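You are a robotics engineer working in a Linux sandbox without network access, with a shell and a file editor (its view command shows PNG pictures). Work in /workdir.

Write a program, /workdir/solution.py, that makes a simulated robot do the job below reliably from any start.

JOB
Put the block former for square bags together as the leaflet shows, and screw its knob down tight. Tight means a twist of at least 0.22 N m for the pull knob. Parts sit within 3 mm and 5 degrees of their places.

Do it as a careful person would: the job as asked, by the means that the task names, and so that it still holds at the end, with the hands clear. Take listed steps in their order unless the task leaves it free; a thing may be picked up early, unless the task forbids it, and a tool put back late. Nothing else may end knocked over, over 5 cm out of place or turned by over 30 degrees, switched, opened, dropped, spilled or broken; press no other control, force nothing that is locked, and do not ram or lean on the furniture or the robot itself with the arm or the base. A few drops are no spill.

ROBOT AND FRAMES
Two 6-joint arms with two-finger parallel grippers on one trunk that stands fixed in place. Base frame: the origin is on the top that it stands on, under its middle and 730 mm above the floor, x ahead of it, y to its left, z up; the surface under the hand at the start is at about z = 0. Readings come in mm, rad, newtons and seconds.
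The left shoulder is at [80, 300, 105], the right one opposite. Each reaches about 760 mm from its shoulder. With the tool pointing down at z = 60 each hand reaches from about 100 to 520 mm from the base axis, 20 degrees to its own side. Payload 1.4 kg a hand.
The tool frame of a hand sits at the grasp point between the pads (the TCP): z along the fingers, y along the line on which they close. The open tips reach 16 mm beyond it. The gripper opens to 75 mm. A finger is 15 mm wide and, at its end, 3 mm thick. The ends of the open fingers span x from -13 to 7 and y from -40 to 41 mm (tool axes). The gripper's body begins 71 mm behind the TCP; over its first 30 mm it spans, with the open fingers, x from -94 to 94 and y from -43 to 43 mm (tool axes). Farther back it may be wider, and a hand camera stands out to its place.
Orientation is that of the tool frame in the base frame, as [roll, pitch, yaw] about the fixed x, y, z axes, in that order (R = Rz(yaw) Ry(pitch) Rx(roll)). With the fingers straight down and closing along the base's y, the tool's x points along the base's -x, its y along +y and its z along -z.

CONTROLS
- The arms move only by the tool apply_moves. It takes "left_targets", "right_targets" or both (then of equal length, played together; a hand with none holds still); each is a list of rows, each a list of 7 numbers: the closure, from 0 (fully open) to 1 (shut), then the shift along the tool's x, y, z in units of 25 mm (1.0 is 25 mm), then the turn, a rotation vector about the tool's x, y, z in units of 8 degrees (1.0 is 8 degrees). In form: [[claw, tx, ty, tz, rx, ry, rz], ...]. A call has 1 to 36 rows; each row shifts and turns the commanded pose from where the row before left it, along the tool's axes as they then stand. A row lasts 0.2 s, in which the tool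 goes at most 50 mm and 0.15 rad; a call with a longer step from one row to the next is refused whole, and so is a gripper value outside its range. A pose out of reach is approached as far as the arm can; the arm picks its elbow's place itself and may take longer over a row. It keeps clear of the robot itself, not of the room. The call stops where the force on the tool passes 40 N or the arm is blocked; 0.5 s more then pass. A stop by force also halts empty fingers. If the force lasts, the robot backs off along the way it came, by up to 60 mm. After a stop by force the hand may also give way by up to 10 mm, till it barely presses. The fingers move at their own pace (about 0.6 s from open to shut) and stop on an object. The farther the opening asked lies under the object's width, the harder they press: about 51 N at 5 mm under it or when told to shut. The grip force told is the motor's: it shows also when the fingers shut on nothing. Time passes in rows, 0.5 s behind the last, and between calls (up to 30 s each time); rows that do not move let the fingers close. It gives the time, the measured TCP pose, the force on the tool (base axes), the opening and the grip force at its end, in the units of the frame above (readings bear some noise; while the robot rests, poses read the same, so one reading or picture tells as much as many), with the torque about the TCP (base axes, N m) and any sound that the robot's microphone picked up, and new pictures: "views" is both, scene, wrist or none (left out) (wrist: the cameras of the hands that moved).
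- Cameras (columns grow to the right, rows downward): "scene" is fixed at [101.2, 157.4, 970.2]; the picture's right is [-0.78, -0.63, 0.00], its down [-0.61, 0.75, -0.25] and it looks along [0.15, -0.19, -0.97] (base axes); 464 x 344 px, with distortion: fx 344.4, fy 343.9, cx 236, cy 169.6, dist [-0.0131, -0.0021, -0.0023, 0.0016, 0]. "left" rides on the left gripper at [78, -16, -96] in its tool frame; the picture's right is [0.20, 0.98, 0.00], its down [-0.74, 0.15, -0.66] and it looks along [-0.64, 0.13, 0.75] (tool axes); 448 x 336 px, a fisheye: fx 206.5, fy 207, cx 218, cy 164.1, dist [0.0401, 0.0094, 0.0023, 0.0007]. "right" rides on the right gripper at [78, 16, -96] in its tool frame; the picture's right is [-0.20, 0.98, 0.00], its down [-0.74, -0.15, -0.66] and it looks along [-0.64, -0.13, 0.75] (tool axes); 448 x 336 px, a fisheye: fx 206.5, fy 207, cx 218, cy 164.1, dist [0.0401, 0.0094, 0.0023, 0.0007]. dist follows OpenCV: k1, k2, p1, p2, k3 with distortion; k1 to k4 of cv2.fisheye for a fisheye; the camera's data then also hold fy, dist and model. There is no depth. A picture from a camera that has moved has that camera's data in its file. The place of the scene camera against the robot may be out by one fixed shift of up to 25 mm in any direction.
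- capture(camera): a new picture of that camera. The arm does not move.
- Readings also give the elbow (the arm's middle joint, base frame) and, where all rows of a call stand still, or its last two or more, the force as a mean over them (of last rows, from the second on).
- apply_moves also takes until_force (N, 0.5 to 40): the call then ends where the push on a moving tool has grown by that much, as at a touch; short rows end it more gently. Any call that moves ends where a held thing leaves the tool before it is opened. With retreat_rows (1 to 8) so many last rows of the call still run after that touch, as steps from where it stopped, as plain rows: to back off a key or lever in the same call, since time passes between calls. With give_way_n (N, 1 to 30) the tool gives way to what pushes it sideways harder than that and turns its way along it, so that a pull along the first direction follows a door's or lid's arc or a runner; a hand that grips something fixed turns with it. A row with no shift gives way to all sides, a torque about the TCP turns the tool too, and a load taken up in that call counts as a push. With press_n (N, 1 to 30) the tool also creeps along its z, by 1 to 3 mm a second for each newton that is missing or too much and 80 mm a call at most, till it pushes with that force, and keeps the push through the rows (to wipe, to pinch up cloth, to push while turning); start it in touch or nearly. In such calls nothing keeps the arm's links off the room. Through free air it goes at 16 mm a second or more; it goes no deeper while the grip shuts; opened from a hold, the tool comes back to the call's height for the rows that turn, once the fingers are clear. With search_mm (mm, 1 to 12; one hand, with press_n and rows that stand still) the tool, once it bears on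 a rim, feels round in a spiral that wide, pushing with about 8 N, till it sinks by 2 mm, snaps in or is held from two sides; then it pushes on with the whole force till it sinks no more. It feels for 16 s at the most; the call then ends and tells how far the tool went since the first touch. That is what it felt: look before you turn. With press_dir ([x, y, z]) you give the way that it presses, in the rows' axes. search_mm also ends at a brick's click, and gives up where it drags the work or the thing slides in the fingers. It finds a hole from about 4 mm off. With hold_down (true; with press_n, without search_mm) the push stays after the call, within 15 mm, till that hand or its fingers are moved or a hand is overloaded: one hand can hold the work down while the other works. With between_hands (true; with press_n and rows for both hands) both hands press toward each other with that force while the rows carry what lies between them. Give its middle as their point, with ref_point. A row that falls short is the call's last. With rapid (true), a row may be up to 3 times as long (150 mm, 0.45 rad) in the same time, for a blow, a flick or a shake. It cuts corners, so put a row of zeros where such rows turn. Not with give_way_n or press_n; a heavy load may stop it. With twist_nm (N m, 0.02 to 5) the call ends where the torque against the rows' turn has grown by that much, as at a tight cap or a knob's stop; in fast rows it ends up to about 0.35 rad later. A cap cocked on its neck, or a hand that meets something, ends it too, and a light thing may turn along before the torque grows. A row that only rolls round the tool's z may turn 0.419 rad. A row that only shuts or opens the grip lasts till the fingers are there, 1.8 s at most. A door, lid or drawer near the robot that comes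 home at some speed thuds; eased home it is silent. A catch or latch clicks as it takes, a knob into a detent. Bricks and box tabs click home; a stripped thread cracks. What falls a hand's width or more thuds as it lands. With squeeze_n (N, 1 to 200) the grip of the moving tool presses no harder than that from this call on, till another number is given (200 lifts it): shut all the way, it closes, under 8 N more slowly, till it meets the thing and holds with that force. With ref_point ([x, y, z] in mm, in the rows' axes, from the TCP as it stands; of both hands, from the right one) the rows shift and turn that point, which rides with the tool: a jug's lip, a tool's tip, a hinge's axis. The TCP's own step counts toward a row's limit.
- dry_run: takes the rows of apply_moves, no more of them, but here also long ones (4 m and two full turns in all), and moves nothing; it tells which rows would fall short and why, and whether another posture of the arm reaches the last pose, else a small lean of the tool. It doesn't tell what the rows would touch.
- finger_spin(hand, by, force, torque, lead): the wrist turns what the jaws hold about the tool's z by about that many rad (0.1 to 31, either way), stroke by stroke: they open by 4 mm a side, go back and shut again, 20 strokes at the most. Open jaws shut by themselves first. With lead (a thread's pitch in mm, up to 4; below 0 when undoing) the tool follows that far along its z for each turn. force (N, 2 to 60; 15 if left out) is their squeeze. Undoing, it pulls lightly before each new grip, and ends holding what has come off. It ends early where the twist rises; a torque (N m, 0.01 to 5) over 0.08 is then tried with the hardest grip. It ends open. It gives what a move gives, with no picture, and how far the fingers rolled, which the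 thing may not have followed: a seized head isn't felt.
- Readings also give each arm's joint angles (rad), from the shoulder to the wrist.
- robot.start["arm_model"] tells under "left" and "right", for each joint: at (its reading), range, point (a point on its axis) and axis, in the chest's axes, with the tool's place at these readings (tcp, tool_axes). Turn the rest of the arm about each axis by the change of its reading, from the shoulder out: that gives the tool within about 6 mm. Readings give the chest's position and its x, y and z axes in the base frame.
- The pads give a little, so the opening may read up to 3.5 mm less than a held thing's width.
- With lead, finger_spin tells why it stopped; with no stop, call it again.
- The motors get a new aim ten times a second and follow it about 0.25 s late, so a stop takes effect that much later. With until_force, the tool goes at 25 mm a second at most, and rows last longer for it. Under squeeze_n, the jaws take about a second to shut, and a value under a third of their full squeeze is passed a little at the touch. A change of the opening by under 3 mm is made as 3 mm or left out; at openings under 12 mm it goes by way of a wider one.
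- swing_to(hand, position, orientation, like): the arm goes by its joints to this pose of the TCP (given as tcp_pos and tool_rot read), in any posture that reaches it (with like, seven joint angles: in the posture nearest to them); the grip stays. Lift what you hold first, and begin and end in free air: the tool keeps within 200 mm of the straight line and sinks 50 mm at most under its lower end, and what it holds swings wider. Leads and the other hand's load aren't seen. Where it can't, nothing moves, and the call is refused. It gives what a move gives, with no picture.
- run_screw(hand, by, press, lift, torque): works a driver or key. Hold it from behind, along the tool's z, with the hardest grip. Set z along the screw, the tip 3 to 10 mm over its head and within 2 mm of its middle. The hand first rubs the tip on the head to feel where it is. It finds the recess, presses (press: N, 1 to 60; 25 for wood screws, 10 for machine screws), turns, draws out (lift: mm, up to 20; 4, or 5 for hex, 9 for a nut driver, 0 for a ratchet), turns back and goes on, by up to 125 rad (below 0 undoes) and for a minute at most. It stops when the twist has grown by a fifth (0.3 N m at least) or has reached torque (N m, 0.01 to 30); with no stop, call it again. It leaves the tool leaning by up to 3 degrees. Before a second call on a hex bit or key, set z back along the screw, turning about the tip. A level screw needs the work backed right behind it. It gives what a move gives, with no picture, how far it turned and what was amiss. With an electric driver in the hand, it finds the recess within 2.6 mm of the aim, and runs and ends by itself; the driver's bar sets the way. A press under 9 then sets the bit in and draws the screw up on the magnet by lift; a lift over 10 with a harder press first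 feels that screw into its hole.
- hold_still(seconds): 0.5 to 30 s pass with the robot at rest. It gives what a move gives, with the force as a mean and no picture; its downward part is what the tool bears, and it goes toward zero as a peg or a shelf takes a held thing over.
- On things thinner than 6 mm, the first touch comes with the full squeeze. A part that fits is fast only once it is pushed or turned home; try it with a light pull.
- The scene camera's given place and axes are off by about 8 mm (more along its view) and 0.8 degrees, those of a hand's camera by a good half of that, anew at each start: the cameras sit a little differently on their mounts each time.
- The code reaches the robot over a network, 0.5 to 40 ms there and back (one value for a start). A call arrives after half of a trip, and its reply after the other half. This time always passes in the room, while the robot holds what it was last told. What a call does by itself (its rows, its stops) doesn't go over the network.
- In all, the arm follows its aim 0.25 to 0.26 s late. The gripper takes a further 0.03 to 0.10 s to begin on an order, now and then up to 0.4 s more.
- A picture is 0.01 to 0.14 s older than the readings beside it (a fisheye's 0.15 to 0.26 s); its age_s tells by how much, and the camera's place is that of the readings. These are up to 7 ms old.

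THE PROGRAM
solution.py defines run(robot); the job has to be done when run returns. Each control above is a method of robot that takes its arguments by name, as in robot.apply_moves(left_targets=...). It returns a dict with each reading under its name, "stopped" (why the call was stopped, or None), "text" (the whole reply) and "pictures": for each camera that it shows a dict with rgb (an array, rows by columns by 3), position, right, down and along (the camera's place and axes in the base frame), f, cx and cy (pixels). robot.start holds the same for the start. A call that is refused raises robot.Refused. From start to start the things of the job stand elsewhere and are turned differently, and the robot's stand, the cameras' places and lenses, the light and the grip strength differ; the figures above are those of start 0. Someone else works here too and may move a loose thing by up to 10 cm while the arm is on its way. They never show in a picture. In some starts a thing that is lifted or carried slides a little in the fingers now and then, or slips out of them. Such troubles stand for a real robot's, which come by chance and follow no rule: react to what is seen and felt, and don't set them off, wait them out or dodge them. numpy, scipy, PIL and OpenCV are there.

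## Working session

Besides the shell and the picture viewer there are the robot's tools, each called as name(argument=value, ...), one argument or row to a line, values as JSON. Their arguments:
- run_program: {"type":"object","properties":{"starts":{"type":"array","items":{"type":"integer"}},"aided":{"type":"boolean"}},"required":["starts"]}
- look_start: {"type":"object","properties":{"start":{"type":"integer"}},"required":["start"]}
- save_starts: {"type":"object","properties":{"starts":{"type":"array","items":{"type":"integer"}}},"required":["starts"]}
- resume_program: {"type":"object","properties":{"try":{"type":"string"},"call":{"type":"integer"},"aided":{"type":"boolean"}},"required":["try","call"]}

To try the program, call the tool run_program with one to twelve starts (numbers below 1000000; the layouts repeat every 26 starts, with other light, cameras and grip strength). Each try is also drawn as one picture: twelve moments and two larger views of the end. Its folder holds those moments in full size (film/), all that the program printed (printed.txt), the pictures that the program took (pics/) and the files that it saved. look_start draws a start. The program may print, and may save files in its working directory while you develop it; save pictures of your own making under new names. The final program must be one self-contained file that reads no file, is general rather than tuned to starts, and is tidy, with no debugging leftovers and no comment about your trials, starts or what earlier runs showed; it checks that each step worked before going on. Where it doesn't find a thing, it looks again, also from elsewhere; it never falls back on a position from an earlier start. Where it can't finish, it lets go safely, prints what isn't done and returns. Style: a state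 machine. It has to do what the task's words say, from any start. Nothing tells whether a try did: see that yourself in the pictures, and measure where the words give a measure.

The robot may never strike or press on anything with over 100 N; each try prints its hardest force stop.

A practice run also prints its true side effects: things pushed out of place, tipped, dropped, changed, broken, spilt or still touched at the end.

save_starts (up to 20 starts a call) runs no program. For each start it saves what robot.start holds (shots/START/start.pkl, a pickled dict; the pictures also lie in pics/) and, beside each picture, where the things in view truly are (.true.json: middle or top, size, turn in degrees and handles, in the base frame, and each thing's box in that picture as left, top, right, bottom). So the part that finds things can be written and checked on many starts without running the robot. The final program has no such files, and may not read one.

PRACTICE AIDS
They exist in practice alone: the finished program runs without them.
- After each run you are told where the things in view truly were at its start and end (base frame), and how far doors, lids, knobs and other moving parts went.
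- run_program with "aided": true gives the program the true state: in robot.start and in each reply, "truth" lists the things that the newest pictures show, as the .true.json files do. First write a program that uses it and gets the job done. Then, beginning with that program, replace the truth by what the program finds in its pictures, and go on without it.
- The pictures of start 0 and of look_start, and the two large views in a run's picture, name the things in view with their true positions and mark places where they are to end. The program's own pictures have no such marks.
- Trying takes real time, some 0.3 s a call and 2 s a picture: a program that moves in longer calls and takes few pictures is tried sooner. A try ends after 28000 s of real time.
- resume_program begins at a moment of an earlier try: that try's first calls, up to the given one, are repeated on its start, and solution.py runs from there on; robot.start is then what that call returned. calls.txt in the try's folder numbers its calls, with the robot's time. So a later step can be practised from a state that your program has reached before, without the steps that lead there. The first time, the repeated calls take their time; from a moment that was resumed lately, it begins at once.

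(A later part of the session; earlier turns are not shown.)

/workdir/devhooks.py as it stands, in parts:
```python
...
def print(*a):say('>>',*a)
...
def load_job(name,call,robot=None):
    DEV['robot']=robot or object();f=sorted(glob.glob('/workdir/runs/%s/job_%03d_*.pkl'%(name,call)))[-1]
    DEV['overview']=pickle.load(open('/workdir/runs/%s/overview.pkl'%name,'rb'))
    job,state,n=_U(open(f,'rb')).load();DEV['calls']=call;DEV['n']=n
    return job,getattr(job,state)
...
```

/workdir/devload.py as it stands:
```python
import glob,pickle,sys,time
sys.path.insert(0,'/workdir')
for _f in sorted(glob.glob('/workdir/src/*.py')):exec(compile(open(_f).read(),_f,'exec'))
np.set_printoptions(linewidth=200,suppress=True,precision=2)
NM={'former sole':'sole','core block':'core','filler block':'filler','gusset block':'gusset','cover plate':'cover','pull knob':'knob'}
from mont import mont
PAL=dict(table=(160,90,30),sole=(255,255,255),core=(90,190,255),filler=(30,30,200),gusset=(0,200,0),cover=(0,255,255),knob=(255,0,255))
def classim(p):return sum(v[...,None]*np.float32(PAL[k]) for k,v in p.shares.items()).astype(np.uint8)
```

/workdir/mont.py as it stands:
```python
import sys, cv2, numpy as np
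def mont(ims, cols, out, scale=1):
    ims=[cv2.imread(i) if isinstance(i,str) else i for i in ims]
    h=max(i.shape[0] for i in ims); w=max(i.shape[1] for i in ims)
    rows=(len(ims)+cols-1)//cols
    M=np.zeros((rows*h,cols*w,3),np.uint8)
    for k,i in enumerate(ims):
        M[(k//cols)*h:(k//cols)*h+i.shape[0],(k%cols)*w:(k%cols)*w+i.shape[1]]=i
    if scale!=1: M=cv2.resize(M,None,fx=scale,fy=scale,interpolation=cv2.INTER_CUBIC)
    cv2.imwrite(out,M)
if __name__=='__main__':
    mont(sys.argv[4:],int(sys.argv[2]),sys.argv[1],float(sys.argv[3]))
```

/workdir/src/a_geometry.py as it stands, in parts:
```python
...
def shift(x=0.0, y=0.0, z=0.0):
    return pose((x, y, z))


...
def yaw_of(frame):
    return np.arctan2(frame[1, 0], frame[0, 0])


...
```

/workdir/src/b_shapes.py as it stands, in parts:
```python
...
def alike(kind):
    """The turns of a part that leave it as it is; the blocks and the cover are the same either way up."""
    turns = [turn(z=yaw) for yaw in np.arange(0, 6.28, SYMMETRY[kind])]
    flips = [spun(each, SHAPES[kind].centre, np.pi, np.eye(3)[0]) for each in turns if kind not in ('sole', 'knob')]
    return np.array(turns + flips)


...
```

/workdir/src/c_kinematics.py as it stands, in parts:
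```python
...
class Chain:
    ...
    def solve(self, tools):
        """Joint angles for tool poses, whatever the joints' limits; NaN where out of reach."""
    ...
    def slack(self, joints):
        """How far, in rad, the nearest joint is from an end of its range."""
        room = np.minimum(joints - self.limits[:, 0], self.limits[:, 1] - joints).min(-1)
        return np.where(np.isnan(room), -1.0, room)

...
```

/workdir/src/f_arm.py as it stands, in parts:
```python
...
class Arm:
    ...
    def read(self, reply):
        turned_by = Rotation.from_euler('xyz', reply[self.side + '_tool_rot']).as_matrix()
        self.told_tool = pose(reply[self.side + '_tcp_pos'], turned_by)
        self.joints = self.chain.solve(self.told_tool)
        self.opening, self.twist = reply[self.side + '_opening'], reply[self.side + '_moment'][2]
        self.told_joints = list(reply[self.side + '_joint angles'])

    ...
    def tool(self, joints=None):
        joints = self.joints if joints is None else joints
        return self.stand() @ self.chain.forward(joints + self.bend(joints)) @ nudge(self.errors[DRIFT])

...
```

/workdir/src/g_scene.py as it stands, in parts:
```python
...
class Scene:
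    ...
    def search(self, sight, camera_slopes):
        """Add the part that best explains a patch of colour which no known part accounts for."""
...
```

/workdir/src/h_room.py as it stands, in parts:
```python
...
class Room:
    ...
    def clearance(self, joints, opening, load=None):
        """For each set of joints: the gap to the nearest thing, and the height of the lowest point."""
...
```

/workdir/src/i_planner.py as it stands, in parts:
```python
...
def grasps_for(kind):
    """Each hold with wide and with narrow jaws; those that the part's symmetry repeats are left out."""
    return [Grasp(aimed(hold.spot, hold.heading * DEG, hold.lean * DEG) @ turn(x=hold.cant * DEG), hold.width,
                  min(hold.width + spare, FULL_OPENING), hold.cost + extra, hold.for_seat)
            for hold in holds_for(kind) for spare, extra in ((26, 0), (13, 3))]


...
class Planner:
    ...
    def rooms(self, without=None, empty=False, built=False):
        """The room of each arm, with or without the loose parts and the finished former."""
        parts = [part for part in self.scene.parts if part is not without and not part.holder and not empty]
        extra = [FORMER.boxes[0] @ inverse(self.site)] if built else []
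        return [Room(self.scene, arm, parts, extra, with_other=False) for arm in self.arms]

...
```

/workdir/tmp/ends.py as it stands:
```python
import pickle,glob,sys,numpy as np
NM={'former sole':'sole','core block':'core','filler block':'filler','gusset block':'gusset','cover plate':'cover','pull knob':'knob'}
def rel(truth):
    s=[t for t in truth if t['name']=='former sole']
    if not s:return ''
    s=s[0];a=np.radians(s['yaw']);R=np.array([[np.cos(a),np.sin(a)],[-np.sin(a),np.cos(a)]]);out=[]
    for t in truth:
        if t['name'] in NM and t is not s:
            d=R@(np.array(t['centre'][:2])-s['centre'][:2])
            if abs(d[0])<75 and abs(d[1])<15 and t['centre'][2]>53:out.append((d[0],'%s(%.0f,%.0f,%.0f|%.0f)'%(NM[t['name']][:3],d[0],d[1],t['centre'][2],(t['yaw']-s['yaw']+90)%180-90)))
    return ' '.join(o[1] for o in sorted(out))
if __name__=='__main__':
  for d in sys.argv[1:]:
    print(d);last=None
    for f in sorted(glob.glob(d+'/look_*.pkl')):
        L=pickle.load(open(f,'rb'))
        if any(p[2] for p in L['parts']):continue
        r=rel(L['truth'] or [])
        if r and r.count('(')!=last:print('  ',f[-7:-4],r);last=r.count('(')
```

```bash
cd /workdir && sed -n '1,/^\[90 /p' runs/024_start35/log.txt | cut -c1-330 | grep -v -E 'creep|settle'; sed -n '/^\[380 /,/^\[410 /p' runs/024_start35/log.txt | cut -c1-330 | grep -v -E 'creep|settle'
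```

```text
[0 t0] STATE survey
[12 t21] STATE look_around
[17 t37] look 1 l NEW sol[229, -59, 62] up[0.0, 0.0, 1.0] s0.71 c0.97 r398 
[19 t42] look 2 l  
[21 t47] look 3 l NEW sol[630, 372, 63] up[0.0, -0.0, 1.0] s0.65 c0.60 r539 
[23 t51] look 4 l  
[25 t56] look 5 l  
[27 t60] look 6 l  
[29 t66] look 7 r  
[31 t71] look 8 r gus s0.76 c0.97 u2 
[33 t77] look 9 r  
[35 t80] look 10 r  
[37 t84] look 11 r  
[39 t88] look 12 r  
[39 t88] STATE plan
[39 t88] >> the left hand takes the sole to its seat
[39 t88] STATE approach
[42 t99] look 13 l sol s0.94 c0.96 u8 
[42 t99] STATE grasp
[45 t104] look 14 l sol s0.82 c0.94 u3, fil s0.92 c0.92 u8 
[53 t114] look 15 l sol* s0.91 c0.97 u1, fil s0.91 c0.92 u4 
[53 t114] STATE set_down
[55 t118] look 16 l sol* s0.84 c0.97 u0, kno s0.91 c0.81 u1 
[59 t123] STATE release
[63 t128] look 17 l sol= s0.85 c0.97 u5 
[63 t128]   MISFIT  | TRUE 
[63 t128] STATE plan
[63 t128] >> the right hand takes the core to its seat
[63 t128] STATE approach
[67 t141] look 18 r cor FAIL s0.48 c0.85 u6 
[67 t141] >> approach: the core is not seen where it should be
[67 t141] STATE recover
[70 t146] STATE review
[72 t148] look 19 r cor FAIL s0.35 c0.84 u10 
[74 t157]   FORGET sole [632. 369.  63.] None
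[74 t157] look 20 r cor s0.56 c0.83 u7 
[74 t157] STATE plan
[74 t157] >> the right hand takes the core to its seat
[74 t157] STATE approach
[77 t164] look 21 r cor FAIL s0.47 c0.87 u7 
[77 t164] >> approach: the core is not seen where it should be
[77 t164] STATE recover
[80 t172] STATE review
[82 t174] look 22 r RE cor[490, -49, 50] up[-0.0, 0.0, 1.0] s0.84 c0.89 r299 
[82 t174] STATE plan
[82 t174] >> the left hand takes the core to its seat
[82 t174] STATE approach
[86 t191] look 23 l cor s0.88 c0.92 u10 
[86 t191] STATE grasp
[89 t197] look 24 l cor s0.85 c0.92 u4, cov s0.74 c0.96 u1 
[97 t207] look 25 l cor* s0.89 c0.92 u2, cov s0.89 c0.94 u20 
[97 t207] STATE bring
[99 t212] look 26 l cor* s0.87 c0.89 u0, sol= s0.89 c0.95 u0 est [  2.   61.5 143.1] yaw 0.6 | true [  4.9  61.9 141. ] yaw 0 tilt 0
[101 t214] look 27 l cor* s0.88 c0.92 u0, sol= s0.89 c0.95 u1 est [  1.2  61.7 124.5] yaw 0.4 | true [  3.9  61.  122. ] yaw 0 tilt 1
[103 t217] STATE align
[108 t225] look 28 l cor* s0.88 c0.89 u0, sol= s0.95 c0.96 u1 est [ -0.9   0.3 118.2] yaw -0.2 | true [  0.9   1.  115. ] yaw -1 tilt 0
[113 t235] look 29 l cor* s0.87 c0.88 u0, sol= s0.95 c0.97 u0 est [  0.3   0.6 117.7] yaw 0.2 | true [  1.9   0.9 115. ] yaw 0 tilt 0
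[113 t235] STATE insert
[127 t254]   inserted core left 1.1 misses 0
[127 t254] STATE release
[131 t258] look 30 l cor= s0.89 c0.89 u1, sol= s0.77 c0.77 u1 
[131 t258]   MISFIT ccor[0.5, 1.0, 0.0] | TRUE cor(1,-0,56|0)
[131 t258] STATE plan
[131 t258] >> the right hand takes the filler to its seat
[131 t258] STATE approach
[135 t271] look 31 r fil s0.91 c0.96 u2, gus s0.86 c0.87 u1, cor= s0.85 c0.74 u2, sol= s0.79 c0.63 u1 
[135 t271] STATE grasp
[138 t276] look 32 r fil s0.88 c0.96 u2, gus s0.85 c0.86 u1, cov s0.94 c0.97 u0, cor= s0.81 c0.67 u1, sol= s0.80 c0.56 u0 
[146 t286] look 33 r fil* s0.82 c0.94 u0, gus s0.84 c0.85 u2, cov s0.94 c0.97 u0, cor= s0.85 c0.68 u0, sol= s0.80 c0.58 u0 
[146 t286] STATE bring
[148 t291] look 34 r fil* s0.83 c0.95 u0, cor= s0.89 c0.86 u0, sol= s0.72 c0.66 u2 est [ 36.3 -60.5 129.2] yaw -0.0 | true [ 34.9 -60.1 128. ] yaw -1 tilt 1
[150 t294] look 35 r fil* s0.78 c0.94 u0, cor= s0.89 c0.88 u1, sol= s0.65 c0.79 u2 est [ 37.9 -61.3 108. ] yaw 0.2 | true [ 35.9 -61.1 107. ] yaw 0 tilt 1
[152 t297] STATE align
[163 t322] look 36 r fil* s0.78 c0.95 u3, cor= s0.82 c0.77 u1, sol= s0.68 c0.38 u0 est [ 36.8  -0.6 100.5] yaw 0.3 | true [36.9 -0.  99. ] yaw 0 tilt 2
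[169 t336] look 37 r fil* s0.77 c0.95 u0, cor= s0.83 c0.82 u0, sol= s0.76 c0.58 u0 est [ 35.7  -0.1 103.3] yaw 0.3 | true [ 34.9  -0.  102. ] yaw 0 tilt 0
[178 t355] look 38 r fil* s0.76 c0.94 u0, cor= s0.82 c0.79 u8, sol= s0.72 c0.56 u2 est [ 36.8   0.7 103.8] yaw 0.0 | true [ 36.9   2.  102. ] yaw -1 tilt 0
[178 t355] STATE insert
[180 t358]   inserted filler left 101.3 misses 0
[180 t358] STATE try_again
[181 t360] STATE bring
[183 t363] look 39 r fil* s0.77 c0.96 u2, cor= s0.92 c0.89 u0, sol= FAIL s0.82 c-0.76 u2 est [ 34.3  65.8 130.5] yaw 0.3 | true [ 33.8  66.  129.1] yaw 0 tilt 1
[185 t365] look 40 r fil* s0.79 c0.95 u0, cor= s0.89 c0.86 u1, sol= FAIL s0.80 c0.26 u3 est [ 34.1  61.4 110.3] yaw -0.4 | true [ 33.9  62.  109. ] yaw -1 tilt 0
[187 t368] STATE align
[191 t374] look 41 r fil* s0.75 c0.94 u0, cor= s0.83 c0.81 u0, sol= s0.78 c0.56 u0 est [ 37.1  -0.3 104.7] yaw -0.2 | true [ 36.9   0.1 103. ] yaw -1 tilt 0
[191 t374] STATE insert
[203 t391]   inserted filler left 1.3 misses 1
[203 t391] STATE release
[207 t396] look 42 r fil= s0.84 c0.95 u1, cor= s0.94 c0.88 u0, sol= s0.76 c0.37 u1 
[207 t396]   MISFIT ccor[0.2, 0.7, 0.5] ffil[0.7, 0.9, 0.5] | TRUE cor(0,0,56|-1) fil(35,-0,56|-1)
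[207 t396] STATE plan
[207 t396] >> the left hand takes the filler to its seat
[207 t396] STATE approach
[211 t406] look 43 l fil s0.68 c0.90 u3, RE fil[471, 214, 50] up[0.0, -0.0, 1.0] s0.90 c0.97 r227 
[211 t406] STATE plan
[211 t406] >> the left hand takes the filler to a free spot
[211 t406] STATE approach
[214 t412] look 44 l fil s0.89 c0.97 u4 
[214 t412] STATE grasp
[217 t417] look 45 l fil s0.88 c0.97 u1 
[225 t427] look 46 l fil* s0.89 c0.97 u0 
[225 t427] STATE set_down
[227 t432] look 47 l fil* s0.85 c0.97 u1, kno s0.87 c0.85 u4 
[231 t437] STATE release
[235 t442] look 48 l cor= s0.96 c0.94 u2, fil s0.90 c0.98 u1 
[235 t442]   MISFIT ccor[0.2, 0.6, 0.9] ffil[0.8, 0.9, 0.5] | TRUE cor(0,0,56|-1) fil(35,-0,56|-1)
[235 t442] STATE plan
[235 t442] >> the right hand takes the filler to its seat
[235 t442] STATE approach
[239 t456] look 49 r cor= s0.90 c0.87 u2, sol= s0.74 c0.66 u3, fil s0.87 c0.96 u7 
[239 t456] STATE grasp
[242 t462] look 50 r fil s0.88 c0.96 u6, cor= s0.91 c0.87 u1 
[250 t472] look 51 r fil* s0.84 c0.95 u0, cor= s0.86 c0.66 u1 
[250 t472] STATE bring
[252 t478] look 52 r fil* s0.87 c0.95 u0, cor= s0.93 c0.90 u1 est [-33.8  61.7 126.3] yaw -1.3 | true [-34.3  62.5 124.9] yaw -2 tilt 1
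[254 t480] look 53 r fil* s0.87 c0.94 u0, cor= s0.94 c0.91 u0, sol= s0.87 c0.55 u1 est [-37.2  57.4 108.3] yaw 0.8 | true [-37.2  58.5 106.9] yaw 0 tilt 1
[256 t483] STATE align
[261 t492] look 54 r fil* s0.89 c0.93 u0, cor= s0.93 c0.89 u1, sol= s0.70 c-20.33 u1 est [-36.9  -0.1 104.3] yaw -0.3 | true [-37.1   0.5 103. ] yaw -1 tilt 0
[261 t492] STATE insert
[273 t508]   inserted filler left 0.9 misses 0
[273 t508] STATE release
[277 t512] look 55 r fil= s0.86 c0.96 u1, cor= s0.94 c0.85 u0, sol= s0.67 c-21.20 u4, fil= s0.88 c0.84 u1 
[277 t512]   MISFIT ccor[0.4, 0.5, 0.6] ffil[0.5, 0.7, 0.7] sfil[0.3, 0.6, 0.3] | TRUE fil(-37,0,56|0) cor(-1,0,56|0) fil(35,-0,56|-1)
[277 t512] STATE plan
[277 t512] >> the right hand takes the gusset to its seat
[277 t512] STATE approach
[280 t519] look 56 r gus s0.83 c0.99 u2, fil= s0.84 c0.94 u3, cor= s0.93 c0.90 u1, sol= s0.57 c0.44 u0, fil= s0.91 c0.85 u2 
[280 t519] STATE grasp
[283 t526] look 57 r gus s0.83 c0.99 u2, fil= s0.83 c0.95 u2, cor= s0.95 c0.91 u1, sol= s0.60 c0.53 u1, fil= s0.93 c0.81 u1 
[291 t535] look 58 r gus* s0.75 c0.94 u0, fil= s0.82 c0.94 u5, cor= s0.94 c0.91 u1, sol= s0.57 c0.37 u2, fil= s0.96 c0.82 u0 
[291 t535] STATE bring
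[293 t541] look 59 r gus* s0.67 c0.97 u2, fil= s0.83 c0.91 u0, cor= s0.87 c0.86 u0, sol= s0.69 c0.78 u1, fil= s0.86 c0.75 u0 est [ 21.8  61.5 129.4] yaw -0.7 | true [ 21.7  61.1 128.7] yaw -1 tilt 0
[295 t543] look 60 r gus* s0.73 c0.98 u0, fil= s0.81 c0.92 u0, cor= s0.87 c0.85 u0, sol= s0.63 c0.85 u1, fil= s0.88 c0.71 u0 est [ 23.   59.5 109.8] yaw -0.0 | true [ 22.7  59.  109.7] yaw 0 tilt 0
[297 t547] STATE align
[301 t553] look 61 r gus* s0.76 c0.98 u0, fil= s0.81 c0.91 u0, sol= s0.82 c0.48 u4 est [23.1 -0.1 98.4] yaw 0.0 | true [22.8 -0.  98.1] yaw 0 tilt 0
[311 t573] look 62 r gus* s0.77 c0.98 u0, fil= s0.82 c0.91 u1, sol= s0.81 c0.47 u2 est [ 23.9  -0.1 102.3] yaw 0.1 | true [ 23.8   0.4 101.1] yaw 1 tilt 0
[316 t583] look 63 r gus* s0.78 c0.98 u0, fil= s0.83 c0.91 u1, sol= s0.83 c0.52 u1 est [ 22.5  -0.6 105.1] yaw -0.0 | true [ 21.8  -0.7 104.1] yaw 1 tilt 0
[316 t583] STATE insert
[328 t599]   inserted gusset left 1.7 misses 0
[328 t599] STATE release
[332 t604] look 64 r gus= s0.83 c0.98 u2, fil= s0.80 c0.71 u0, cor= s0.94 c0.90 u0, sol= s0.75 c-0.26 u2, fil= s0.89 c0.67 u0 
[332 t604]   MISFIT ccor[0.6, 0.5, 0.5] ffil[1.1, 0.8, 0.5] sfil[0.7, 0.8, 0.4] fgus[1.9, 1.0, 0.2] | TRUE fil(-37,0,56|0) cor(-1,0,56|-1) fil(35,-0,56|0) gus(56,-0,56|0)
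[332 t604] STATE plan
[332 t604] >> the right hand takes the gusset to its seat
[332 t604] STATE approach
[335 t610] look 65 r gus s0.90 c0.96 u1, gus= s0.91 c0.72 u0 
[335 t610] STATE grasp
[338 t615]   FIND_FORMER False [0. 0. 0. 0. 0. 0.]
[338 t615] look 66 r gus s0.90 c0.97 u6, cor= FAIL s0.00 c-2.39 u0, sol= FAIL s0.00 c-0.12 u0, fil= FAIL s0.00 c-0.04 u0 
[346 t624] look 67 r gus* s0.88 c0.97 u0, gus= s0.80 c0.87 u1, sol= s0.57 c-0.11 u0 
[346 t624] STATE bring
[348 t632] look 68 r gus* s0.81 c0.96 u2, fil= s0.87 c0.79 u0 est [ 21.2 -58.  125.9] yaw 0.1 | true [ 20.4 -58.3 124.8] yaw 0 tilt 2
[350 t634] look 69 r gus* s0.85 c0.97 u0, cor= s0.95 c0.86 u1, fil= s0.86 c0.72 u0 est [ 22.1 -58.3 110.1] yaw 0.0 | true [ 21.3 -58.3 109.8] yaw 0 tilt 0
[352 t637] STATE align
[360 t652] look 70 r gus* s0.86 c0.94 u0, cor= s0.95 c0.90 u0, fil= s0.82 c0.86 u0 est [ 22.9   0.3 105.8] yaw 0.1 | true [ 22.3  -0.3 105.9] yaw 0 tilt 0
[360 t652] STATE insert
[372 t669]   inserted gusset left 0.5 misses 0
[372 t669] STATE release
[376 t674] look 71 r fil= s0.86 c0.90 u1, cor= s0.93 c0.85 u1, sol= s0.73 c-28.52 u2, fil= s0.86 c0.86 u0, gus= s0.92 c0.91 u2 
[376 t674]   MISFIT ccor[0.5, 0.5, 0.3] ffil[0.4, 0.7, 0.2] sfil[0.8, 0.8, 0.1] fgus[0.7, 0.9, 0.3] sgus[0.8, 0.1, 0.2] | TRUE gus(-58,0,56|0) fil(-36,0,56|0) cor(-1,0,56|0) fil(35,-0,56|0) gus(56,-0,56|0)
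[376 t674] STATE plan
[376 t674] STATE inspect
[378 t677] look 72 r gus= s0.76 c0.97 u0, fil= s0.76 c0.68 u0, cor= s0.92 c0.88 u0, sol= s0.61 c-0.21 u1, fil= s0.84 c0.72 u0, gus= s0.86 c0.86 u0, NEW kno[54, 200, 18] up[-1.0, -0.3, 0.0] s0.65 c0.69 r546 
[380 t682] look 73 r fil= s0.76 c0.85 u4, gus= s0.84 c0.97 u1, cor= s0.91 c0.90 u0, sol= FAIL s0.46 c-0.30 u4, fil= s0.76 c0.89 u3, gus= s0.89 c0.92 u1 
[380 t682]   MISFIT ccor[0.4, 0.4, 0.2] ffil[0.4, 0.6, 0.8] sfil[0.6, 0.8, 0.9] fgus[0.8, 0.7, 0.5] sgus[0.6, 0.1, 0.3] | TRUE gus(-58,0,56|0) fil(-36,0,56|0) cor(-1,0,56|0) fil(35,-0,56|0) gus(56,-0,56|0)
[380 t682] STATE plan
[380 t682] >> the right hand takes the cover to its seat
[380 t682] STATE approach
[383 t690] look 74 r cov s0.95 c0.98 u2 
[383 t690] STATE grasp
[386 t694] look 75 r cov s0.95 c0.98 u1 
[394 t704] look 76 r cov* s0.95 c0.98 u0 
[394 t704] STATE bring
[395 t706] REPLY apply_moves stopped in row 4 (right hand): the held thing left the tool; the commanded pose is now the measured one []
[395 t706] >> bring: the right arm stopped: stopped in row 4 (right hand): the held thing left the tool; the commanded pose is now the measured one
[395 t706] STATE recover
[397 t708] >> the cover has slipped out of the hand
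[400 t712] STATE review
[402 t717]   FORGET knob [ 52. 203.  18.] None
[402 t717] look 77 r gus= s0.76 c0.98 u0, fil= FAIL s0.69 c-0.13 u0, cor= s0.57 c0.51 u2, sol= FAIL s0.31 c-0.06 u2, fil= FAIL s0.80 c-0.18 u0, gus= FAIL s0.37 c-2.22 u4, RE cov[412, -166, 6] up[-0.0, 0.0, 1.0] s0.96 c0.97 r285 
[402 t717] STATE plan
[402 t717] >> the right hand takes the cover to its seat
[402 t717] STATE approach
[405 t725] look 78 r cov s0.95 c0.98 u2 
[405 t725] STATE grasp
[408 t729] look 79 r cov s0.95 c0.98 u4 
[416 t739] look 80 r cov* s0.94 c0.98 u0 
[416 t739] STATE bring
[418 t746] look 81 r cov* s0.92 c0.96 u0, gus= s0.83 c0.94 u0, fil= s0.87 c0.70 u4, cor= s0.83 c0.84 u3, sol= s0.65 c-5.20 u1, fil= s0.81 c0.74 u1, gus= s0.88 c0.88 u1 est [  2.2  62.2 105.7] yaw -1.9 | true [  2.7  62.4 105.8] yaw -2 tilt 0
[420 t748] look 82 r cov* s0.92 c0.97 u0, gus= s0.85 c0.96 u4, fil= s0.78 c0.66 u1, cor= s0.81 c0.84 u1, sol= s0.73 c-7.72 u2, fil= s0.76 c0.71 u1, gus= s0.76 c0.86 u2 est [ 1.2 61.7 89.1] yaw -0.2 | true [ 1.7 61.4 88.7] yaw -1 tilt 1
[422 t752] STATE align
[429 t763] look 83 r cov* s0.94 c0.97 u0, gus= s0.71 c0.96 u1 est [-0.4 -0.5 79.3] yaw 0.0 | true [-0.3 -0.6 79. ] yaw 0 tilt 0
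[429 t763] STATE insert
[435 t772]   inserted cover left -0.0 misses 0
[435 t772] STATE release
[439 t777] look 84 r cov= s0.97 c0.99 u0, gus= s0.69 c0.95 u0, fil= FAIL s0.00 c-3.54 u0, cor= FAIL s0.00 c-26.30 u0, sol= FAIL s0.00 c-31.04 u0, fil= FAIL s0.00 c-0.98 u0, gus= FAIL s0.00 c-0.45 u0 
[439 t777]   MISFIT ccor[0.2, 0.4, 0.5] ffil[0.6, 0.5, 0.6] sfil[0.6, 0.9, 0.8] fgus[0.8, 0.5, 0.3] sgus[1.2, 0.3, 0.8] ccov[0.8, -0.2, 0.1] | TRUE gus(-58,0,56|0) fil(-36,0,56|0) cor(-1,0,56|0) cov(0,0,112|-1) fil(35,-0,56|0) gus(56,-0,56|0)
[439 t777] STATE plan
[439 t777] >> the left hand takes the knob to its seat
[439 t777] STATE approach
[443 t789] look 85 l gus= s0.92 c0.90 u1, kno s0.89 c0.88 u1 
[443 t789] STATE grasp
[446 t793] look 86 l kno s0.83 c0.89 u1 
[454 t802] look 87 l kno* s0.79 c0.81 u1 
[454 t802] STATE bring
[456 t810] look 88 l kno* s0.75 c0.77 u3, cov= s0.95 c0.96 u2, gus= s0.86 c0.93 u3, fil= s0.74 c0.75 u4, cor= s0.82 c0.85 u1, sol= FAIL s0.00 c-4.78 u0, fil= s0.70 c0.75 u1, gus= s0.84 c0.90 u0 est [-0.2 62.7 61.4] yaw -29.7 | true [-0.2 62.2 59.8] yaw 73 tilt 2
[458 t812] look 89 l kno* s0.74 c0.68 u0, cov= s0.95 c0.96 u5, gus= s0.85 c0.92 u0, fil= s0.74 c0.75 u2, cor= s0.83 c0.86 u1, sol= FAIL s0.00 c-1.02 u0, fil= s0.73 c0.72 u1, gus= s0.81 c0.81 u0 est [-1.1 62.  45.5] yaw -30.4 | true [-1.1 60.1 43.8] yaw 72 tilt 3
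[460 t816] STATE align
[469 t833] look 90 l kno* s0.67 c0.55 u0, cov= s0.91 c0.93 u1, gus= s0.77 c0.91 u1, fil= FAIL s0.55 c0.31 u2, cor= s0.72 c0.69 u1, sol= FAIL s0.00 c-6.47 u0, fil= FAIL s0.77 c0.14 u0, gus= FAIL s0.84 c-0.15 u1 est [ 0.5  0.6 34.7] yaw -30.9 | true [ 1.   0.1 34. ] yaw 73 tilt 3
[474 t843] look 91 l kno* s0.69 c0.52 u0, cov= s0.91 c0.94 u4, gus= s0.76 c0.92 u2, fil= FAIL s0.51 c0.29 u3, cor= s0.82 c0.67 u1, sol= FAIL s0.00 c-8.76 u0, fil= FAIL s0.76 c0.08 u0, gus= FAIL s0.89 c-0.11 u2 est [ 0.5  0.8 35.8] yaw -30.6 | true [ 1.   1.1 35. ] yaw 74 tilt 3
[480 t855] look 92 l kno* s0.67 c0.54 u2, cov= s0.91 c0.94 u1, gus= s0.73 c0.91 u0, fil= FAIL s0.51 c0.18 u1, cor= s0.80 c0.68 u0, sol= FAIL s0.00 c-6.76 u0, fil= FAIL s0.68 c0.08 u0, gus= FAIL s0.72 c-0.23 u0 est [-0.3 -0.1 34.4] yaw -30.3 | true [ 0.   0.1 34. ] yaw 75 tilt 3
[480 t855] STATE start_thread
[489 t867] STATE wind
[491 t874] look 93 l kno= s0.87 c0.59 u5, cov= s0.93 c0.99 u6, fil= s0.87 c0.82 u0, cor= s0.94 c0.89 u1, gus= s0.91 c0.92 u2, sol= FAIL s0.00 c-18.78 u0, fil= s0.69 c0.83 u3, gus= s0.88 c0.88 u4 
[497 t890]   wound 168 twist 0.00
[497 t890] STATE wind
[499 t896] look 94 l kno= s0.85 c0.59 u0, cov= s0.93 c0.99 u1, fil= s0.89 c0.83 u0, cor= s0.93 c0.89 u0, gus= s0.91 c0.92 u1, fil= s0.74 c0.84 u2, sol= FAIL s0.00 c-14.41 u0, gus= s0.88 c0.89 u3 
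< truncated lines 217-426 >
...is now the measured one []
[532 t988]   wound 774 twist 0.00
[532 t988] STATE tighten
[534 t992] look 99 l kno= s0.82 c0.66 u1, cov= s0.91 c0.99 u3, gus= s0.85 c0.87 u2, fil= s0.90 c0.81 u1, cor= s0.91 c0.88 u0, sol= FAIL s0.00 c-4.12 u0, fil= s0.90 c0.81 u1, gus= s0.92 c0.95 u2 
[551 t1016]   MISFIT ccor[0.0, 0.6, 0.2] ffil[0.3, 0.9, 1.4] sfil[0.3, 1.2, 0.5] fgus[0.6, 0.8, 1.1] sgus[0.2, 0.8, 1.1] ccov[0.4, -0.2, 1.1] kkno[1.1, 4.1, 12.1] | TRUE gus(-57,-1,56|0) fil(-36,-1,56|0) cor(0,0,56|0) cov(0,0,112|0) kno(0,0,139|45) fil(35,-0,56|0) gus(57,-0,56|0)
[551 t1016]   wound 774 twist 0.01
[551 t1016] STATE wind
[553 t1020] look 100 l kno= s0.81 c0.59 u0, cov= s0.95 c0.99 u0, fil= s0.74 c0.84 u1, gus= s0.88 c0.92 u0, cor= s0.92 c0.89 u1, sol= FAIL s0.00 c-21.88 u0, fil= s0.78 c0.83 u1, gus= s0.88 c0.91 u1 
[555 t1024] REPLY apply_moves stopped in row 5 (left hand): the torque grew by the amount asked; the commanded pose is now the measured one []
[558 t1026]   wound 804 twist 0.01
[558 t1026] STATE tighten
[560 t1030] look 101 l kno= s0.85 c0.65 u1, cov= s0.91 c0.99 u2, gus= s0.85 c0.88 u2, fil= s0.91 c0.80 u0, cor= s0.91 c0.88 u0, sol= FAIL s0.00 c-11.19 u0, fil= s0.91 c0.77 u1, gus= s0.91 c0.88 u1 
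[576 t1052]   MISFIT ccor[0.1, 0.6, 0.2] ffil[0.1, 1.0, 1.1] sfil[0.3, 1.3, 0.3] fgus[0.3, 0.9, 0.7] sgus[0.2, 0.9, 0.9] ccov[0.6, -0.1, 0.6] kkno[1.4, 3.9, 1.0] | TRUE gus(-58,-1,56|0) fil(-36,-1,56|0) cor(-1,-0,56|0) cov(0,0,112|0) kno(0,0,139|0) fil(35,-0,56|0) gus(56,1,56|0)
[576 t1052]   wound 804 twist -0.03
[576 t1052] STATE wind
[578 t1057] look 102 l kno= s0.85 c0.56 u1, cov= s0.93 c0.99 u3, fil= s0.78 c0.83 u1, gus= s0.92 c0.91 u1, cor= s0.93 c0.89 u0, sol= FAIL s0.00 c-29.09 u0, fil= s0.87 c0.81 u1, gus= s0.90 c0.89 u1 
[580 t1060] REPLY apply_moves stopped in row 5 (left hand): the torque grew by the amount asked; the commanded pose is now the measured one []
[583 t1063]   wound 834 twist -0.03
[583 t1063] STATE tighten
[585 t1067] look 103 l kno= s0.81 c0.66 u0, cov= s0.92 c0.99 u0, gus= s0.85 c0.89 u1, fil= s0.91 c0.81 u0, cor= s0.90 c0.89 u0, sol= FAIL s0.00 c-22.73 u0, fil= s0.91 c0.80 u0, gus= s0.91 c0.89 u0 
[601 t1089]   MISFIT ccor[0.0, 0.6, 0.2] ffil[0.1, 1.0, 0.9] sfil[0.3, 1.3, 0.1] fgus[0.4, 0.8, 0.7] sgus[0.2, 1.0, 0.8] ccov[0.6, -0.1, 0.5] kkno[1.0, 3.7, 5.8] | TRUE gus(-58,-1,56|0) fil(-36,-1,56|0) cor(0,0,56|0) cov(0,0,112|0) kno(0,0,139|-45) fil(35,-0,56|0) gus(56,1,56|0)
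[601 t1089]   wound 834 twist 0.02
[601 t1089] STATE wind
[603 t1094] look 104 l kno= s0.86 c0.59 u1, cov= s0.92 c0.99 u4, fil= s0.80 c0.83 u1, cor= s0.91 c0.89 u0, gus= s0.92 c0.91 u1, fil= s0.87 c0.82 u1, sol= FAIL s0.00 c-20.81 u0, gus= s0.89 c0.90 u1 
[605 t1097] REPLY apply_moves stopped in row 4 (left hand): the torque grew by the amount asked; the commanded pose is now the measured one []
[608 t1100]   wound 864 twist 0.02
[608 t1100] STATE tighten
[610 t1104] look 105 l kno= s0.88 c0.64 u1, cov= s0.92 c0.99 u2, gus= s0.85 c0.88 u1, fil= s0.92 c0.79 u1, cor= s0.91 c0.88 u0, sol= FAIL s0.00 c-24.93 u0, fil= s0.92 c0.76 u0, gus= s0.93 c0.87 u1 
[626 t1126]   MISFIT ccor[0.0, 0.6, 0.2] ffil[0.2, 1.0, 0.8] sfil[0.3, 1.3, 0.2] fgus[0.7, 0.8, 0.5] sgus[0.3, 1.1, 0.7] ccov[0.6, -0.2, 0.6] kkno[1.2, 3.6, 1.4] | TRUE gus(-58,-1,56|0) fil(-36,-1,56|0) cor(0,0,56|0) cov(0,0,112|0) kno(0,0,139|-89) fil(35,-0,56|0) gus(56,-0,56|0)
[626 t1126]   wound 864 twist 0.00
[626 t1126] STATE wind
[628 t1130] look 106 l kno= s0.89 c0.58 u1, cov= s0.92 c0.99 u2, fil= s0.82 c0.83 u1, cor= s0.91 c0.89 u0, gus= s0.91 c0.91 u1, fil= s0.87 c0.82 u1, sol= FAIL s0.00 c-21.77 u0, gus= s0.89 c0.88 u1 
[630 t1134] REPLY apply_moves stopped in row 4 (left hand): the torque grew by the amount asked; the commanded pose is now the measured one []
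[633 t1136]   wound 894 twist 0.00
[633 t1136] STATE tighten
[635 t1140] look 107 l kno= s0.84 c0.63 u1, cov= s0.91 c0.99 u2, gus= s0.86 c0.86 u2, fil= s0.92 c0.79 u1, cor= s0.91 c0.89 u0, sol= FAIL s0.00 c-24.49 u0, fil= s0.92 c0.76 u1, gus= s0.93 c0.87 u1 
[651 t1163]   MISFIT ccor[0.0, 0.6, 0.1] ffil[0.2, 1.0, 1.0] sfil[0.3, 1.4, 0.2] fgus[0.7, 0.8, 0.9] sgus[0.3, 1.2, 0.8] ccov[0.5, -0.2, 0.8] kkno[0.9, 3.5, 8.0] | TRUE gus(-58,-1,56|0) fil(-36,-1,56|1) cor(-1,-0,56|1) cov(0,0,112|0) kno(0,0,139|47) fil(35,1,56|0) gus(56,1,56|0)
[651 t1163]   wound 894 twist 0.05
[651 t1163] STATE wind
[653 t1170] look 108 l kno= s0.81 c0.58 u1, cov= s0.95 c0.99 u1, fil= s0.86 c0.84 u1, gus= s0.90 c0.92 u0, cor= s0.93 c0.90 u1, sol= FAIL s0.00 c-25.61 u0, fil= s0.78 c0.81 u1, gus= s0.90 c0.90 u2 
[657 t1181]   wound 1037 twist 0.05
[657 t1181] STATE wind
[659 t1188] look 109 l kno= s0.87 c0.59 u1, cov= s0.91 c0.99 u1, fil= s0.88 c0.83 u1, cor= s0.90 c0.89 u0, gus= s0.91 c0.92 u1, fil= s0.83 c0.82 u1, sol= FAIL s0.00 c-15.90 u0, gus= s0.88 c0.88 u1 
[661 t1192] REPLY apply_moves stopped in row 5 (left hand): the torque grew by the amount asked; the commanded pose is now the measured one []
[664 t1194]   wound 1067 twist 0.05
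[664 t1194] STATE tighten
[666 t1198] look 110 l kno= s0.87 c0.65 u1, cov= s0.93 c0.99 u1, gus= s0.85 c0.88 u1, fil= s0.91 c0.81 u1, cor= s0.90 c0.89 u0, sol= FAIL s0.00 c-21.58 u0, fil= s0.90 c0.78 u1, gus= s0.92 c0.86 u0 
[682 t1221]   MISFIT ccor[0.0, 0.6, 0.1] ffil[0.3, 1.1, 0.9] sfil[0.3, 1.5, 0.4] fgus[0.8, 0.8, 0.9] sgus[0.2, 1.3, 1.0] ccov[0.3, -0.2, 0.5] kkno[0.8, 2.7, 1.7] | TRUE gus(-58,-1,56|0) fil(-36,-1,56|0) cov(-1,-0,112|0) cor(-1,-1,56|0) kno(0,0,138|35) fil(34,-0,56|0) gus(56,-0,56|0)
[682 t1221]   wound 1067 twist 0.03
[682 t1221] STATE wind
[684 t1225] look 111 l kno= s0.89 c0.61 u0, cov= s0.91 c0.99 u2, fil= s0.87 c0.83 u1, cor= s0.91 c0.89 u0, gus= s0.90 c0.92 u1, fil= s0.84 c0.83 u2, sol= FAIL s0.00 c-17.86 u0, gus= s0.89 c0.88 u1 
[686 t1228] REPLY apply_moves stopped in row 4 (left hand): the torque grew by the amount asked; the commanded pose is now the measured one []
[689 t1231]   wound 1097 twist 0.03
[689 t1231] STATE tighten
[691 t1235] look 112 l kno= s0.89 c0.65 u1, cov= s0.89 c0.99 u1, gus= s0.87 c0.89 u1, fil= s0.92 c0.80 u0, cor= s0.92 c0.90 u0, sol= FAIL s0.00 c-26.95 u0, fil= s0.92 c0.76 u1, gus= s0.93 c0.87 u0 
[707 t1258]   MISFIT ccor[0.1, 0.6, 0.2] ffil[0.3, 1.1, 0.7] sfil[0.3, 1.5, 0.3] fgus[0.8, 0.8, 0.6] sgus[0.5, 1.4, 0.8] ccov[0.5, -0.2, 0.4] kkno[1.2, 2.3, 2.2] | TRUE gus(-58,-1,56|0) fil(-36,-1,56|0) cov(0,0,112|0) kno(0,0,138|-6) cor(0,-1,56|0) fil(35,-0,56|0) gus(56,-0,56|0)
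[707 t1258]   wound 1097 twist -0.02
[707 t1258] STATE wind
[709 t1262] look 113 l kno= s0.90 c0.56 u1, cov= s0.93 c0.99 u1, fil= s0.85 c0.83 u1, cor= s0.92 c0.89 u1, gus= s0.92 c0.93 u1, fil= s0.81 c0.81 u2, sol= FAIL s0.00 c-23.88 u0, gus= s0.89 c0.88 u2 
[711 t1265] REPLY apply_moves stopped in row 4 (left hand): the torque grew by the amount asked; the commanded pose is now the measured one []
[714 t1268]   wound 1127 twist -0.02
[714 t1268] STATE tighten
[716 t1272] look 114 l kno= s0.82 c0.58 u0, cov= s0.93 c0.99 u1, gus= s0.88 c0.89 u1, fil= s0.93 c0.80 u0, cor= s0.92 c0.90 u0, sol= FAIL s0.00 c-23.89 u0, fil= s0.91 c0.77 u0, gus= s0.94 c0.87 u0 
[732 t1294]   MISFIT ccor[0.0, 0.7, 0.2] ffil[0.3, 1.1, 0.5] sfil[0.4, 1.6, 0.3] fgus[0.8, 0.8, 0.4] sgus[0.5, 1.5, 0.9] ccov[0.3, -0.1, 0.5] kkno[0.7, 2.3, 6.9] | TRUE gus(-58,-1,56|0) fil(-36,-1,56|0) cor(-1,-1,56|0) cov(0,0,112|0) kno(0,0,138|-50) fil(35,-0,56|0) gus(56,-0,56|0)
[732 t1294]   wound 1127 twist 0.00
[732 t1294] STATE wind
[734 t1301] look 115 l kno= s0.91 c0.56 u1, cov= s0.92 c0.99 u3, fil= s0.89 c0.82 u1, gus= s0.90 c0.91 u0, cor= s0.93 c0.90 u1, sol= FAIL s0.00 c-29.69 u0, fil= s0.79 c0.80 u2, gus= s0.89 c0.88 u2 
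[736 t1304] REPLY apply_moves stopped in row 4 (left hand): the torque grew by the amount asked; the commanded pose is now the measured one []
[739 t1307]   wound 1157 twist 0.00
[739 t1307] STATE tighten
[741 t1311] look 116 l kno= s0.89 c0.65 u1, cov= s0.91 c0.99 u3, gus= s0.86 c0.86 u1, fil= s0.92 c0.78 u1, cor= s0.92 c0.88 u0, sol= FAIL s0.22 c-0.93 u1, fil= s0.92 c0.77 u0, gus= s0.93 c0.87 u0 
[757 t1334]   MISFIT ccor[0.0, 0.7, 0.3] ffil[0.3, 1.1, 0.7] sfil[0.4, 1.6, 0.1] fgus[0.8, 0.7, 0.6] sgus[0.6, 1.5, 0.7] ccov[0.5, -0.2, 0.5] kkno[1.1, 2.2, 1.5] | TRUE gus(-58,-1,56|0) fil(-36,-1,56|0) cov(-1,-0,112|0) cor(-1,-1,56|0) kno(0,0,138|87) fil(34,-0,56|0) gus(56,-0,56|0)
[757 t1334]   wound 1157 twist 0.00
[757 t1334] STATE wind
[759 t1338] look 117 l kno= s0.87 c0.57 u1, cov= s0.93 c0.99 u1, fil= s0.91 c0.83 u1, cor= s0.92 c0.89 u0, gus= s0.91 c0.93 u1, fil= s0.89 c0.81 u1, sol= FAIL s0.00 c-21.06 u0, gus= s0.88 c0.87 u1 
[761 t1341] REPLY apply_moves stopped in row 4 (left hand): the torque grew by the amount asked; the commanded pose is now the measured one []
[764 t1344]   wound 1187 twist 0.00
[764 t1344] STATE tighten
[766 t1348] look 118 l kno= s0.84 c0.64 u1, cov= s0.92 c0.99 u0, gus= s0.86 c0.89 u1, fil= s0.92 c0.81 u0, cor= s0.90 c0.90 u1, sol= FAIL s0.00 c-12.61 u0, fil= s0.90 c0.80 u0, gus= s0.93 c0.88 u0 
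[782 t1370]   MISFIT ccor[0.0, 0.7, 0.2] ffil[0.3, 1.1, 0.5] sfil[0.3, 1.7, 0.3] fgus[0.9, 0.6, 0.4] sgus[0.5, 1.5, 0.9] ccov[0.2, -0.2, 0.6] kkno[0.6, 1.9, 8.3] | TRUE gus(-58,-1,56|0) fil(-36,-1,56|0) cor(-1,-1,56|0) cov(0,0,112|0) kno(0,0,137|44) fil(35,-0,56|0) gus(56,-0,56|0)
[782 t1370]   wound 1187 twist 0.00
[782 t1370] STATE wind
[784 t1374] look 119 l kno= s0.88 c0.57 u1, cov= s0.92 c0.99 u3, fil= s0.87 c0.82 u1, cor= s0.92 c0.89 u1, gus= s0.92 c0.91 u0, fil= s0.86 c0.81 u2, sol= FAIL s0.00 c-26.16 u0, gus= s0.90 c0.88 u2 
[786 t1377] REPLY apply_moves stopped in row 4 (left hand): the torque grew by the amount asked; the commanded pose is now the measured one []
[789 t1380]   wound 1217 twist 0.00
[789 t1380] STATE tighten
[791 t1384] look 120 l kno= s0.88 c0.64 u0, cov= s0.91 c0.99 u2, gus= s0.87 c0.88 u1, fil= s0.91 c0.79 u1, cor= s0.91 c0.89 u0, sol= FAIL s0.00 c-23.22 u0, fil= s0.92 c0.77 u1, gus= s0.92 c0.87 u0 
[807 t1405]   MISFIT ccor[0.0, 0.7, 0.2] ffil[0.5, 1.1, 0.6] sfil[0.2, 1.7, 0.6] fgus[1.0, 0.6, 0.4] sgus[0.4, 1.6, 1.0] ccov[0.5, -0.2, 0.5] kkno[1.2, 1.9, 2.0] | TRUE gus(-58,-1,56|0) fil(-36,-1,56|0) cov(-1,-0,112|0) cor(-1,-1,56|0) kno(0,0,137|1) fil(34,-0,56|0) gus(55,-0,56|0)
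[807 t1405]   wound 1217 twist -0.02
[807 t1405] STATE wind
[809 t1410] look 121 l kno= s0.91 c0.57 u1, cov= s0.95 c0.99 u1, fil= s0.88 c0.83 u1, cor= s0.92 c0.90 u1, gus= s0.91 c0.93 u1, fil= s0.89 c0.82 u2, sol= FAIL s0.00 c-26.15 u0, gus= s0.91 c0.88 u2 
[811 t1413] REPLY apply_moves stopped in row 4 (left hand): the torque grew by the amount asked; the commanded pose is now the measured one []
[814 t1416]   wound 1247 twist -0.02
[814 t1416] STATE tighten
[816 t1420] look 122 l kno= s0.86 c0.65 u1, cov= s0.91 c0.99 u1, gus= s0.85 c0.88 u1, fil= s0.91 c0.81 u1, cor= s0.89 c0.89 u0, sol= FAIL s0.00 c-22.06 u0, fil= s0.90 c0.78 u1, gus= s0.92 c0.88 u0 
[832 t1442]   MISFIT ccor[0.1, 0.7, 0.3] ffil[0.5, 1.1, 0.3] sfil[0.3, 1.8, 0.3] fgus[1.0, 0.5, 0.4] sgus[0.5, 1.6, 1.0] ccov[0.4, -0.1, 0.3] kkno[1.0, 1.5, 2.3] | TRUE gus(-58,-1,56|0) fil(-36,-1,56|0) cor(0,0,56|0) cov(0,0,112|0) kno(0,0,137|-43) fil(35,-0,56|0) gus(56,-0,56|0)
[832 t1442]   wound 1247 twist 0.00
[832 t1442] STATE wind
[834 t1449] look 123 l kno= s0.89 c0.60 u1, cov= s0.93 c0.99 u2, fil= s0.90 c0.83 u0, gus= s0.90 c0.92 u0, cor= s0.91 c0.88 u1, sol= FAIL s0.00 c-23.60 u0, fil= s0.75 c0.80 u2, gus= s0.89 c0.88 u2 
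[836 t1452] REPLY apply_moves stopped in row 4 (left hand): the torque grew by the amount asked; the commanded pose is now the measured one []
[839 t1455]   wound 1277 twist 0.00
[839 t1455] STATE tighten
[841 t1459] look 124 l kno= s0.90 c0.67 u0, cov= s0.93 c0.99 u1, gus= s0.85 c0.88 u1, fil= s0.91 c0.80 u1, cor= s0.90 c0.89 u0, sol= FAIL s0.00 c-12.08 u0, fil= s0.91 c0.79 u1, gus= s0.92 c0.87 u0 
[857 t1481]   MISFIT ccor[0.0, 0.7, 0.3] ffil[0.5, 1.1, 0.3] sfil[0.3, 1.9, 0.5] fgus[1.0, 0.5, 0.5] sgus[0.5, 1.7, 1.1] ccov[0.5, -0.1, 0.3] kkno[1.0, 1.2, 5.8] | TRUE gus(-59,-1,56|0) fil(-36,-1,56|0) cov(-1,-0,112|0) cor(-1,-1,56|0) kno(0,0,137|-85) fil(34,-0,56|0) gus(55,-0,56|0)
[857 t1481]   wound 1277 twist 0.03
[857 t1481] STATE wind
[859 t1485] look 125 l kno= s0.88 c0.57 u0, cov= s0.94 c0.99 u1, fil= s0.88 c0.84 u1, cor= s0.93 c0.89 u0, gus= s0.90 c0.93 u0, fil= s0.90 c0.81 u1, sol= FAIL s0.00 c-21.91 u0, gus= s0.90 c0.87 u2 
[861 t1488] REPLY apply_moves stopped in row 4 (left hand): the torque grew by the amount asked; the commanded pose is now the measured one []
[864 t1490]   wound 1307 twist 0.03
[864 t1490] STATE tighten
[866 t1494] look 126 l kno= s0.86 c0.64 u1, cov= s0.90 c0.99 u3, gus= s0.82 c0.85 u2, fil= s0.91 c0.78 u1, cor= s0.91 c0.88 u1, sol= FAIL s0.00 c-11.71 u0, fil= s0.90 c0.78 u0, gus= s0.92 c0.88 u0 
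[882 t1517]   MISFIT ccor[0.1, 0.7, 0.2] ffil[0.5, 1.0, 0.3] sfil[0.3, 1.9, 0.3] fgus[1.0, 0.5, 0.7] sgus[0.6, 1.8, 0.8] ccov[0.7, -0.2, 0.6] kkno[1.4, 1.1, 7.3] | TRUE gus(-59,-1,56|0) fil(-36,-1,56|0) cor(-1,-0,56|0) cov(-1,-0,112|0) kno(0,0,137|52) fil(34,-0,56|0) gus(55,-0,56|0)
[882 t1517]   wound 1307 twist 0.00
[882 t1517] STATE wind
[884 t1521] look 127 l kno= s0.87 c0.63 u1, cov= s0.93 c0.99 u1, fil= s0.92 c0.85 u1, cor= s0.91 c0.88 u1, gus= s0.88 c0.93 u0, fil= s0.88 c0.81 u2, sol= FAIL s0.00 c-13.45 u0, gus= s0.88 c0.87 u1 
[890 t1538]   wound 1445 twist 0.00
[890 t1538] STATE wind
[892 t1544] look 128 l kno= s0.90 c0.59 u0, cov= s0.94 c0.99 u1, fil= s0.88 c0.83 u1, cor= s0.92 c0.89 u1, gus= s0.91 c0.92 u0, fil= s0.92 c0.81 u1, sol= FAIL s0.00 c-24.72 u0, gus= s0.89 c0.88 u1 
[896 t1558]   wound 1583 twist 0.00
[896 t1558] STATE wind
[898 t1564] look 129 l kno= s0.91 c0.56 u1, cov= s0.91 c0.99 u2, fil= s0.88 c0.82 u1, cor= s0.93 c0.88 u1, gus= s0.92 c0.92 u0, fil= s0.91 c0.80 u1, sol= FAIL s0.00 c-30.38 u0, gus= s0.88 c0.87 u2 
[900 t1572] REPLY apply_moves stopped in row 15 (left hand): the torque grew by the amount asked; the commanded pose is now the measured one []
[903 t1575]   wound 1659 twist 0.00
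[903 t1575] STATE tighten
[905 t1579] look 130 l kno= s0.88 c0.64 u1, cov= s0.93 c0.99 u2, gus= s0.86 c0.88 u1, fil= s0.91 c0.79 u1, cor= s0.91 c0.89 u1, sol= FAIL s0.00 c-11.48 u0, fil= s0.90 c0.78 u1, gus= s0.91 c0.90 u0 
[916 t1594] look 131 l kno= s0.96 c0.67 u1, cov= s0.91 c0.99 u1, gus= s0.77 c0.85 u1, fil= s0.88 c0.67 u0, cor= s0.90 c0.87 u0, sol= s0.76 c-0.13 u1, fil= s0.91 c0.59 u0, gus= s0.90 c0.80 u0 
[916 t1594]   MISFIT ccor[0.3, 0.6, 0.6] ffil[0.6, 0.9, 0.4] sfil[1.1, 1.9, 0.4] fgus[1.1, 0.2, 0.4] sgus[1.7, 1.8, 0.2] ccov[0.1, -0.3, 0.6] kkno[0.9, -0.9, 9.9] | TRUE gus(-58,-0,56|-1) fil(-36,-1,56|0) cov(-1,1,112|-1) cor(-1,-0,56|0) kno(0,0,135|10) fil(34,0,56|0) gus(55,-0,56|-1)
[916 t1594]   wound 1659 twist 0.54
[916 t1594] STATE finish
[917 t1600] >> Not done: the knob does not sit right
[917 t1600] real 2199 s cpu 123
```

```bash
cd /workdir && cat > tmp/lg.py <<'E'
import sys,re
run,a,b=sys.argv[1],int(sys.argv[2]),int(sys.argv[3]);w=int(sys.argv[4]) if len(sys.argv)>4 else 200
skip=sys.argv[5] if len(sys.argv)>5 else 'creep|settle'
for l in open('/workdir/runs/%s/log.txt'%run):
    m=re.match(r'\[(\d+) ',l)
    if m and a<=int(m[1])<=b and not re.search(skip,l):print(l.rstrip()[:w])
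E
cat > tmp/q.py <<'E'
exec(open('/workdir/devload.py').read());exec(open('/workdir/devhooks.py').read());print=builtins.print
for call in 39,63,236,290:
    job,st=load_job('024_start38',call);pl=job.planner
    print(call,pl.site[:2,3],yaw_of(pl.site)/DEG) if pl.site is not None else None
    if pl.site is None:continue
    G=[g for g in grasps_for('gusset') if g.for_seat][::2]
    for room in pl.rooms():
        arm=room.arm
        for g in G:
            fr=pl.site@SEATS['first gusset'].place@alike('gusset')
            t=fr@g.tool;t=t[t[:,2,2]<-.2]
            if not len(t):continue
            t=t[t[:,2,3].argmax()]
            vis=np.array([shift(z=112)@t]+[t@shift(z=-b) for b in (0,NEAR,HOVER)])
            j=np.nan_to_num(arm.solve(vis))
            if call in(236,290):print('  ',arm.side,g.tool[:3,2].round(2),arm.chain.slack(j),room.clearance(j,g.opening)[:,0])
E
OMP_NUM_THREADS=1 python3 tmp/q.py; python3 mont.py tmp/m.jpg 2 0.75 runs/024_start35/dbg_018.jpg runs/024_start35/dbg_019.jpg runs/024_start35/dbg_021.jpg runs/024_start35/dbg_022.jpg
```

```text
Traceback (most recent call last):
  File "/workdir/tmp/q.py", line 3, in <module>
    job,st=load_job('024_start38',call);pl=job.planner
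           ~~~~~~~~^^^^^^^^^^^^^^^^^^^^
  File "<string>", line 102, in load_job
IndexError: list index out of range
```

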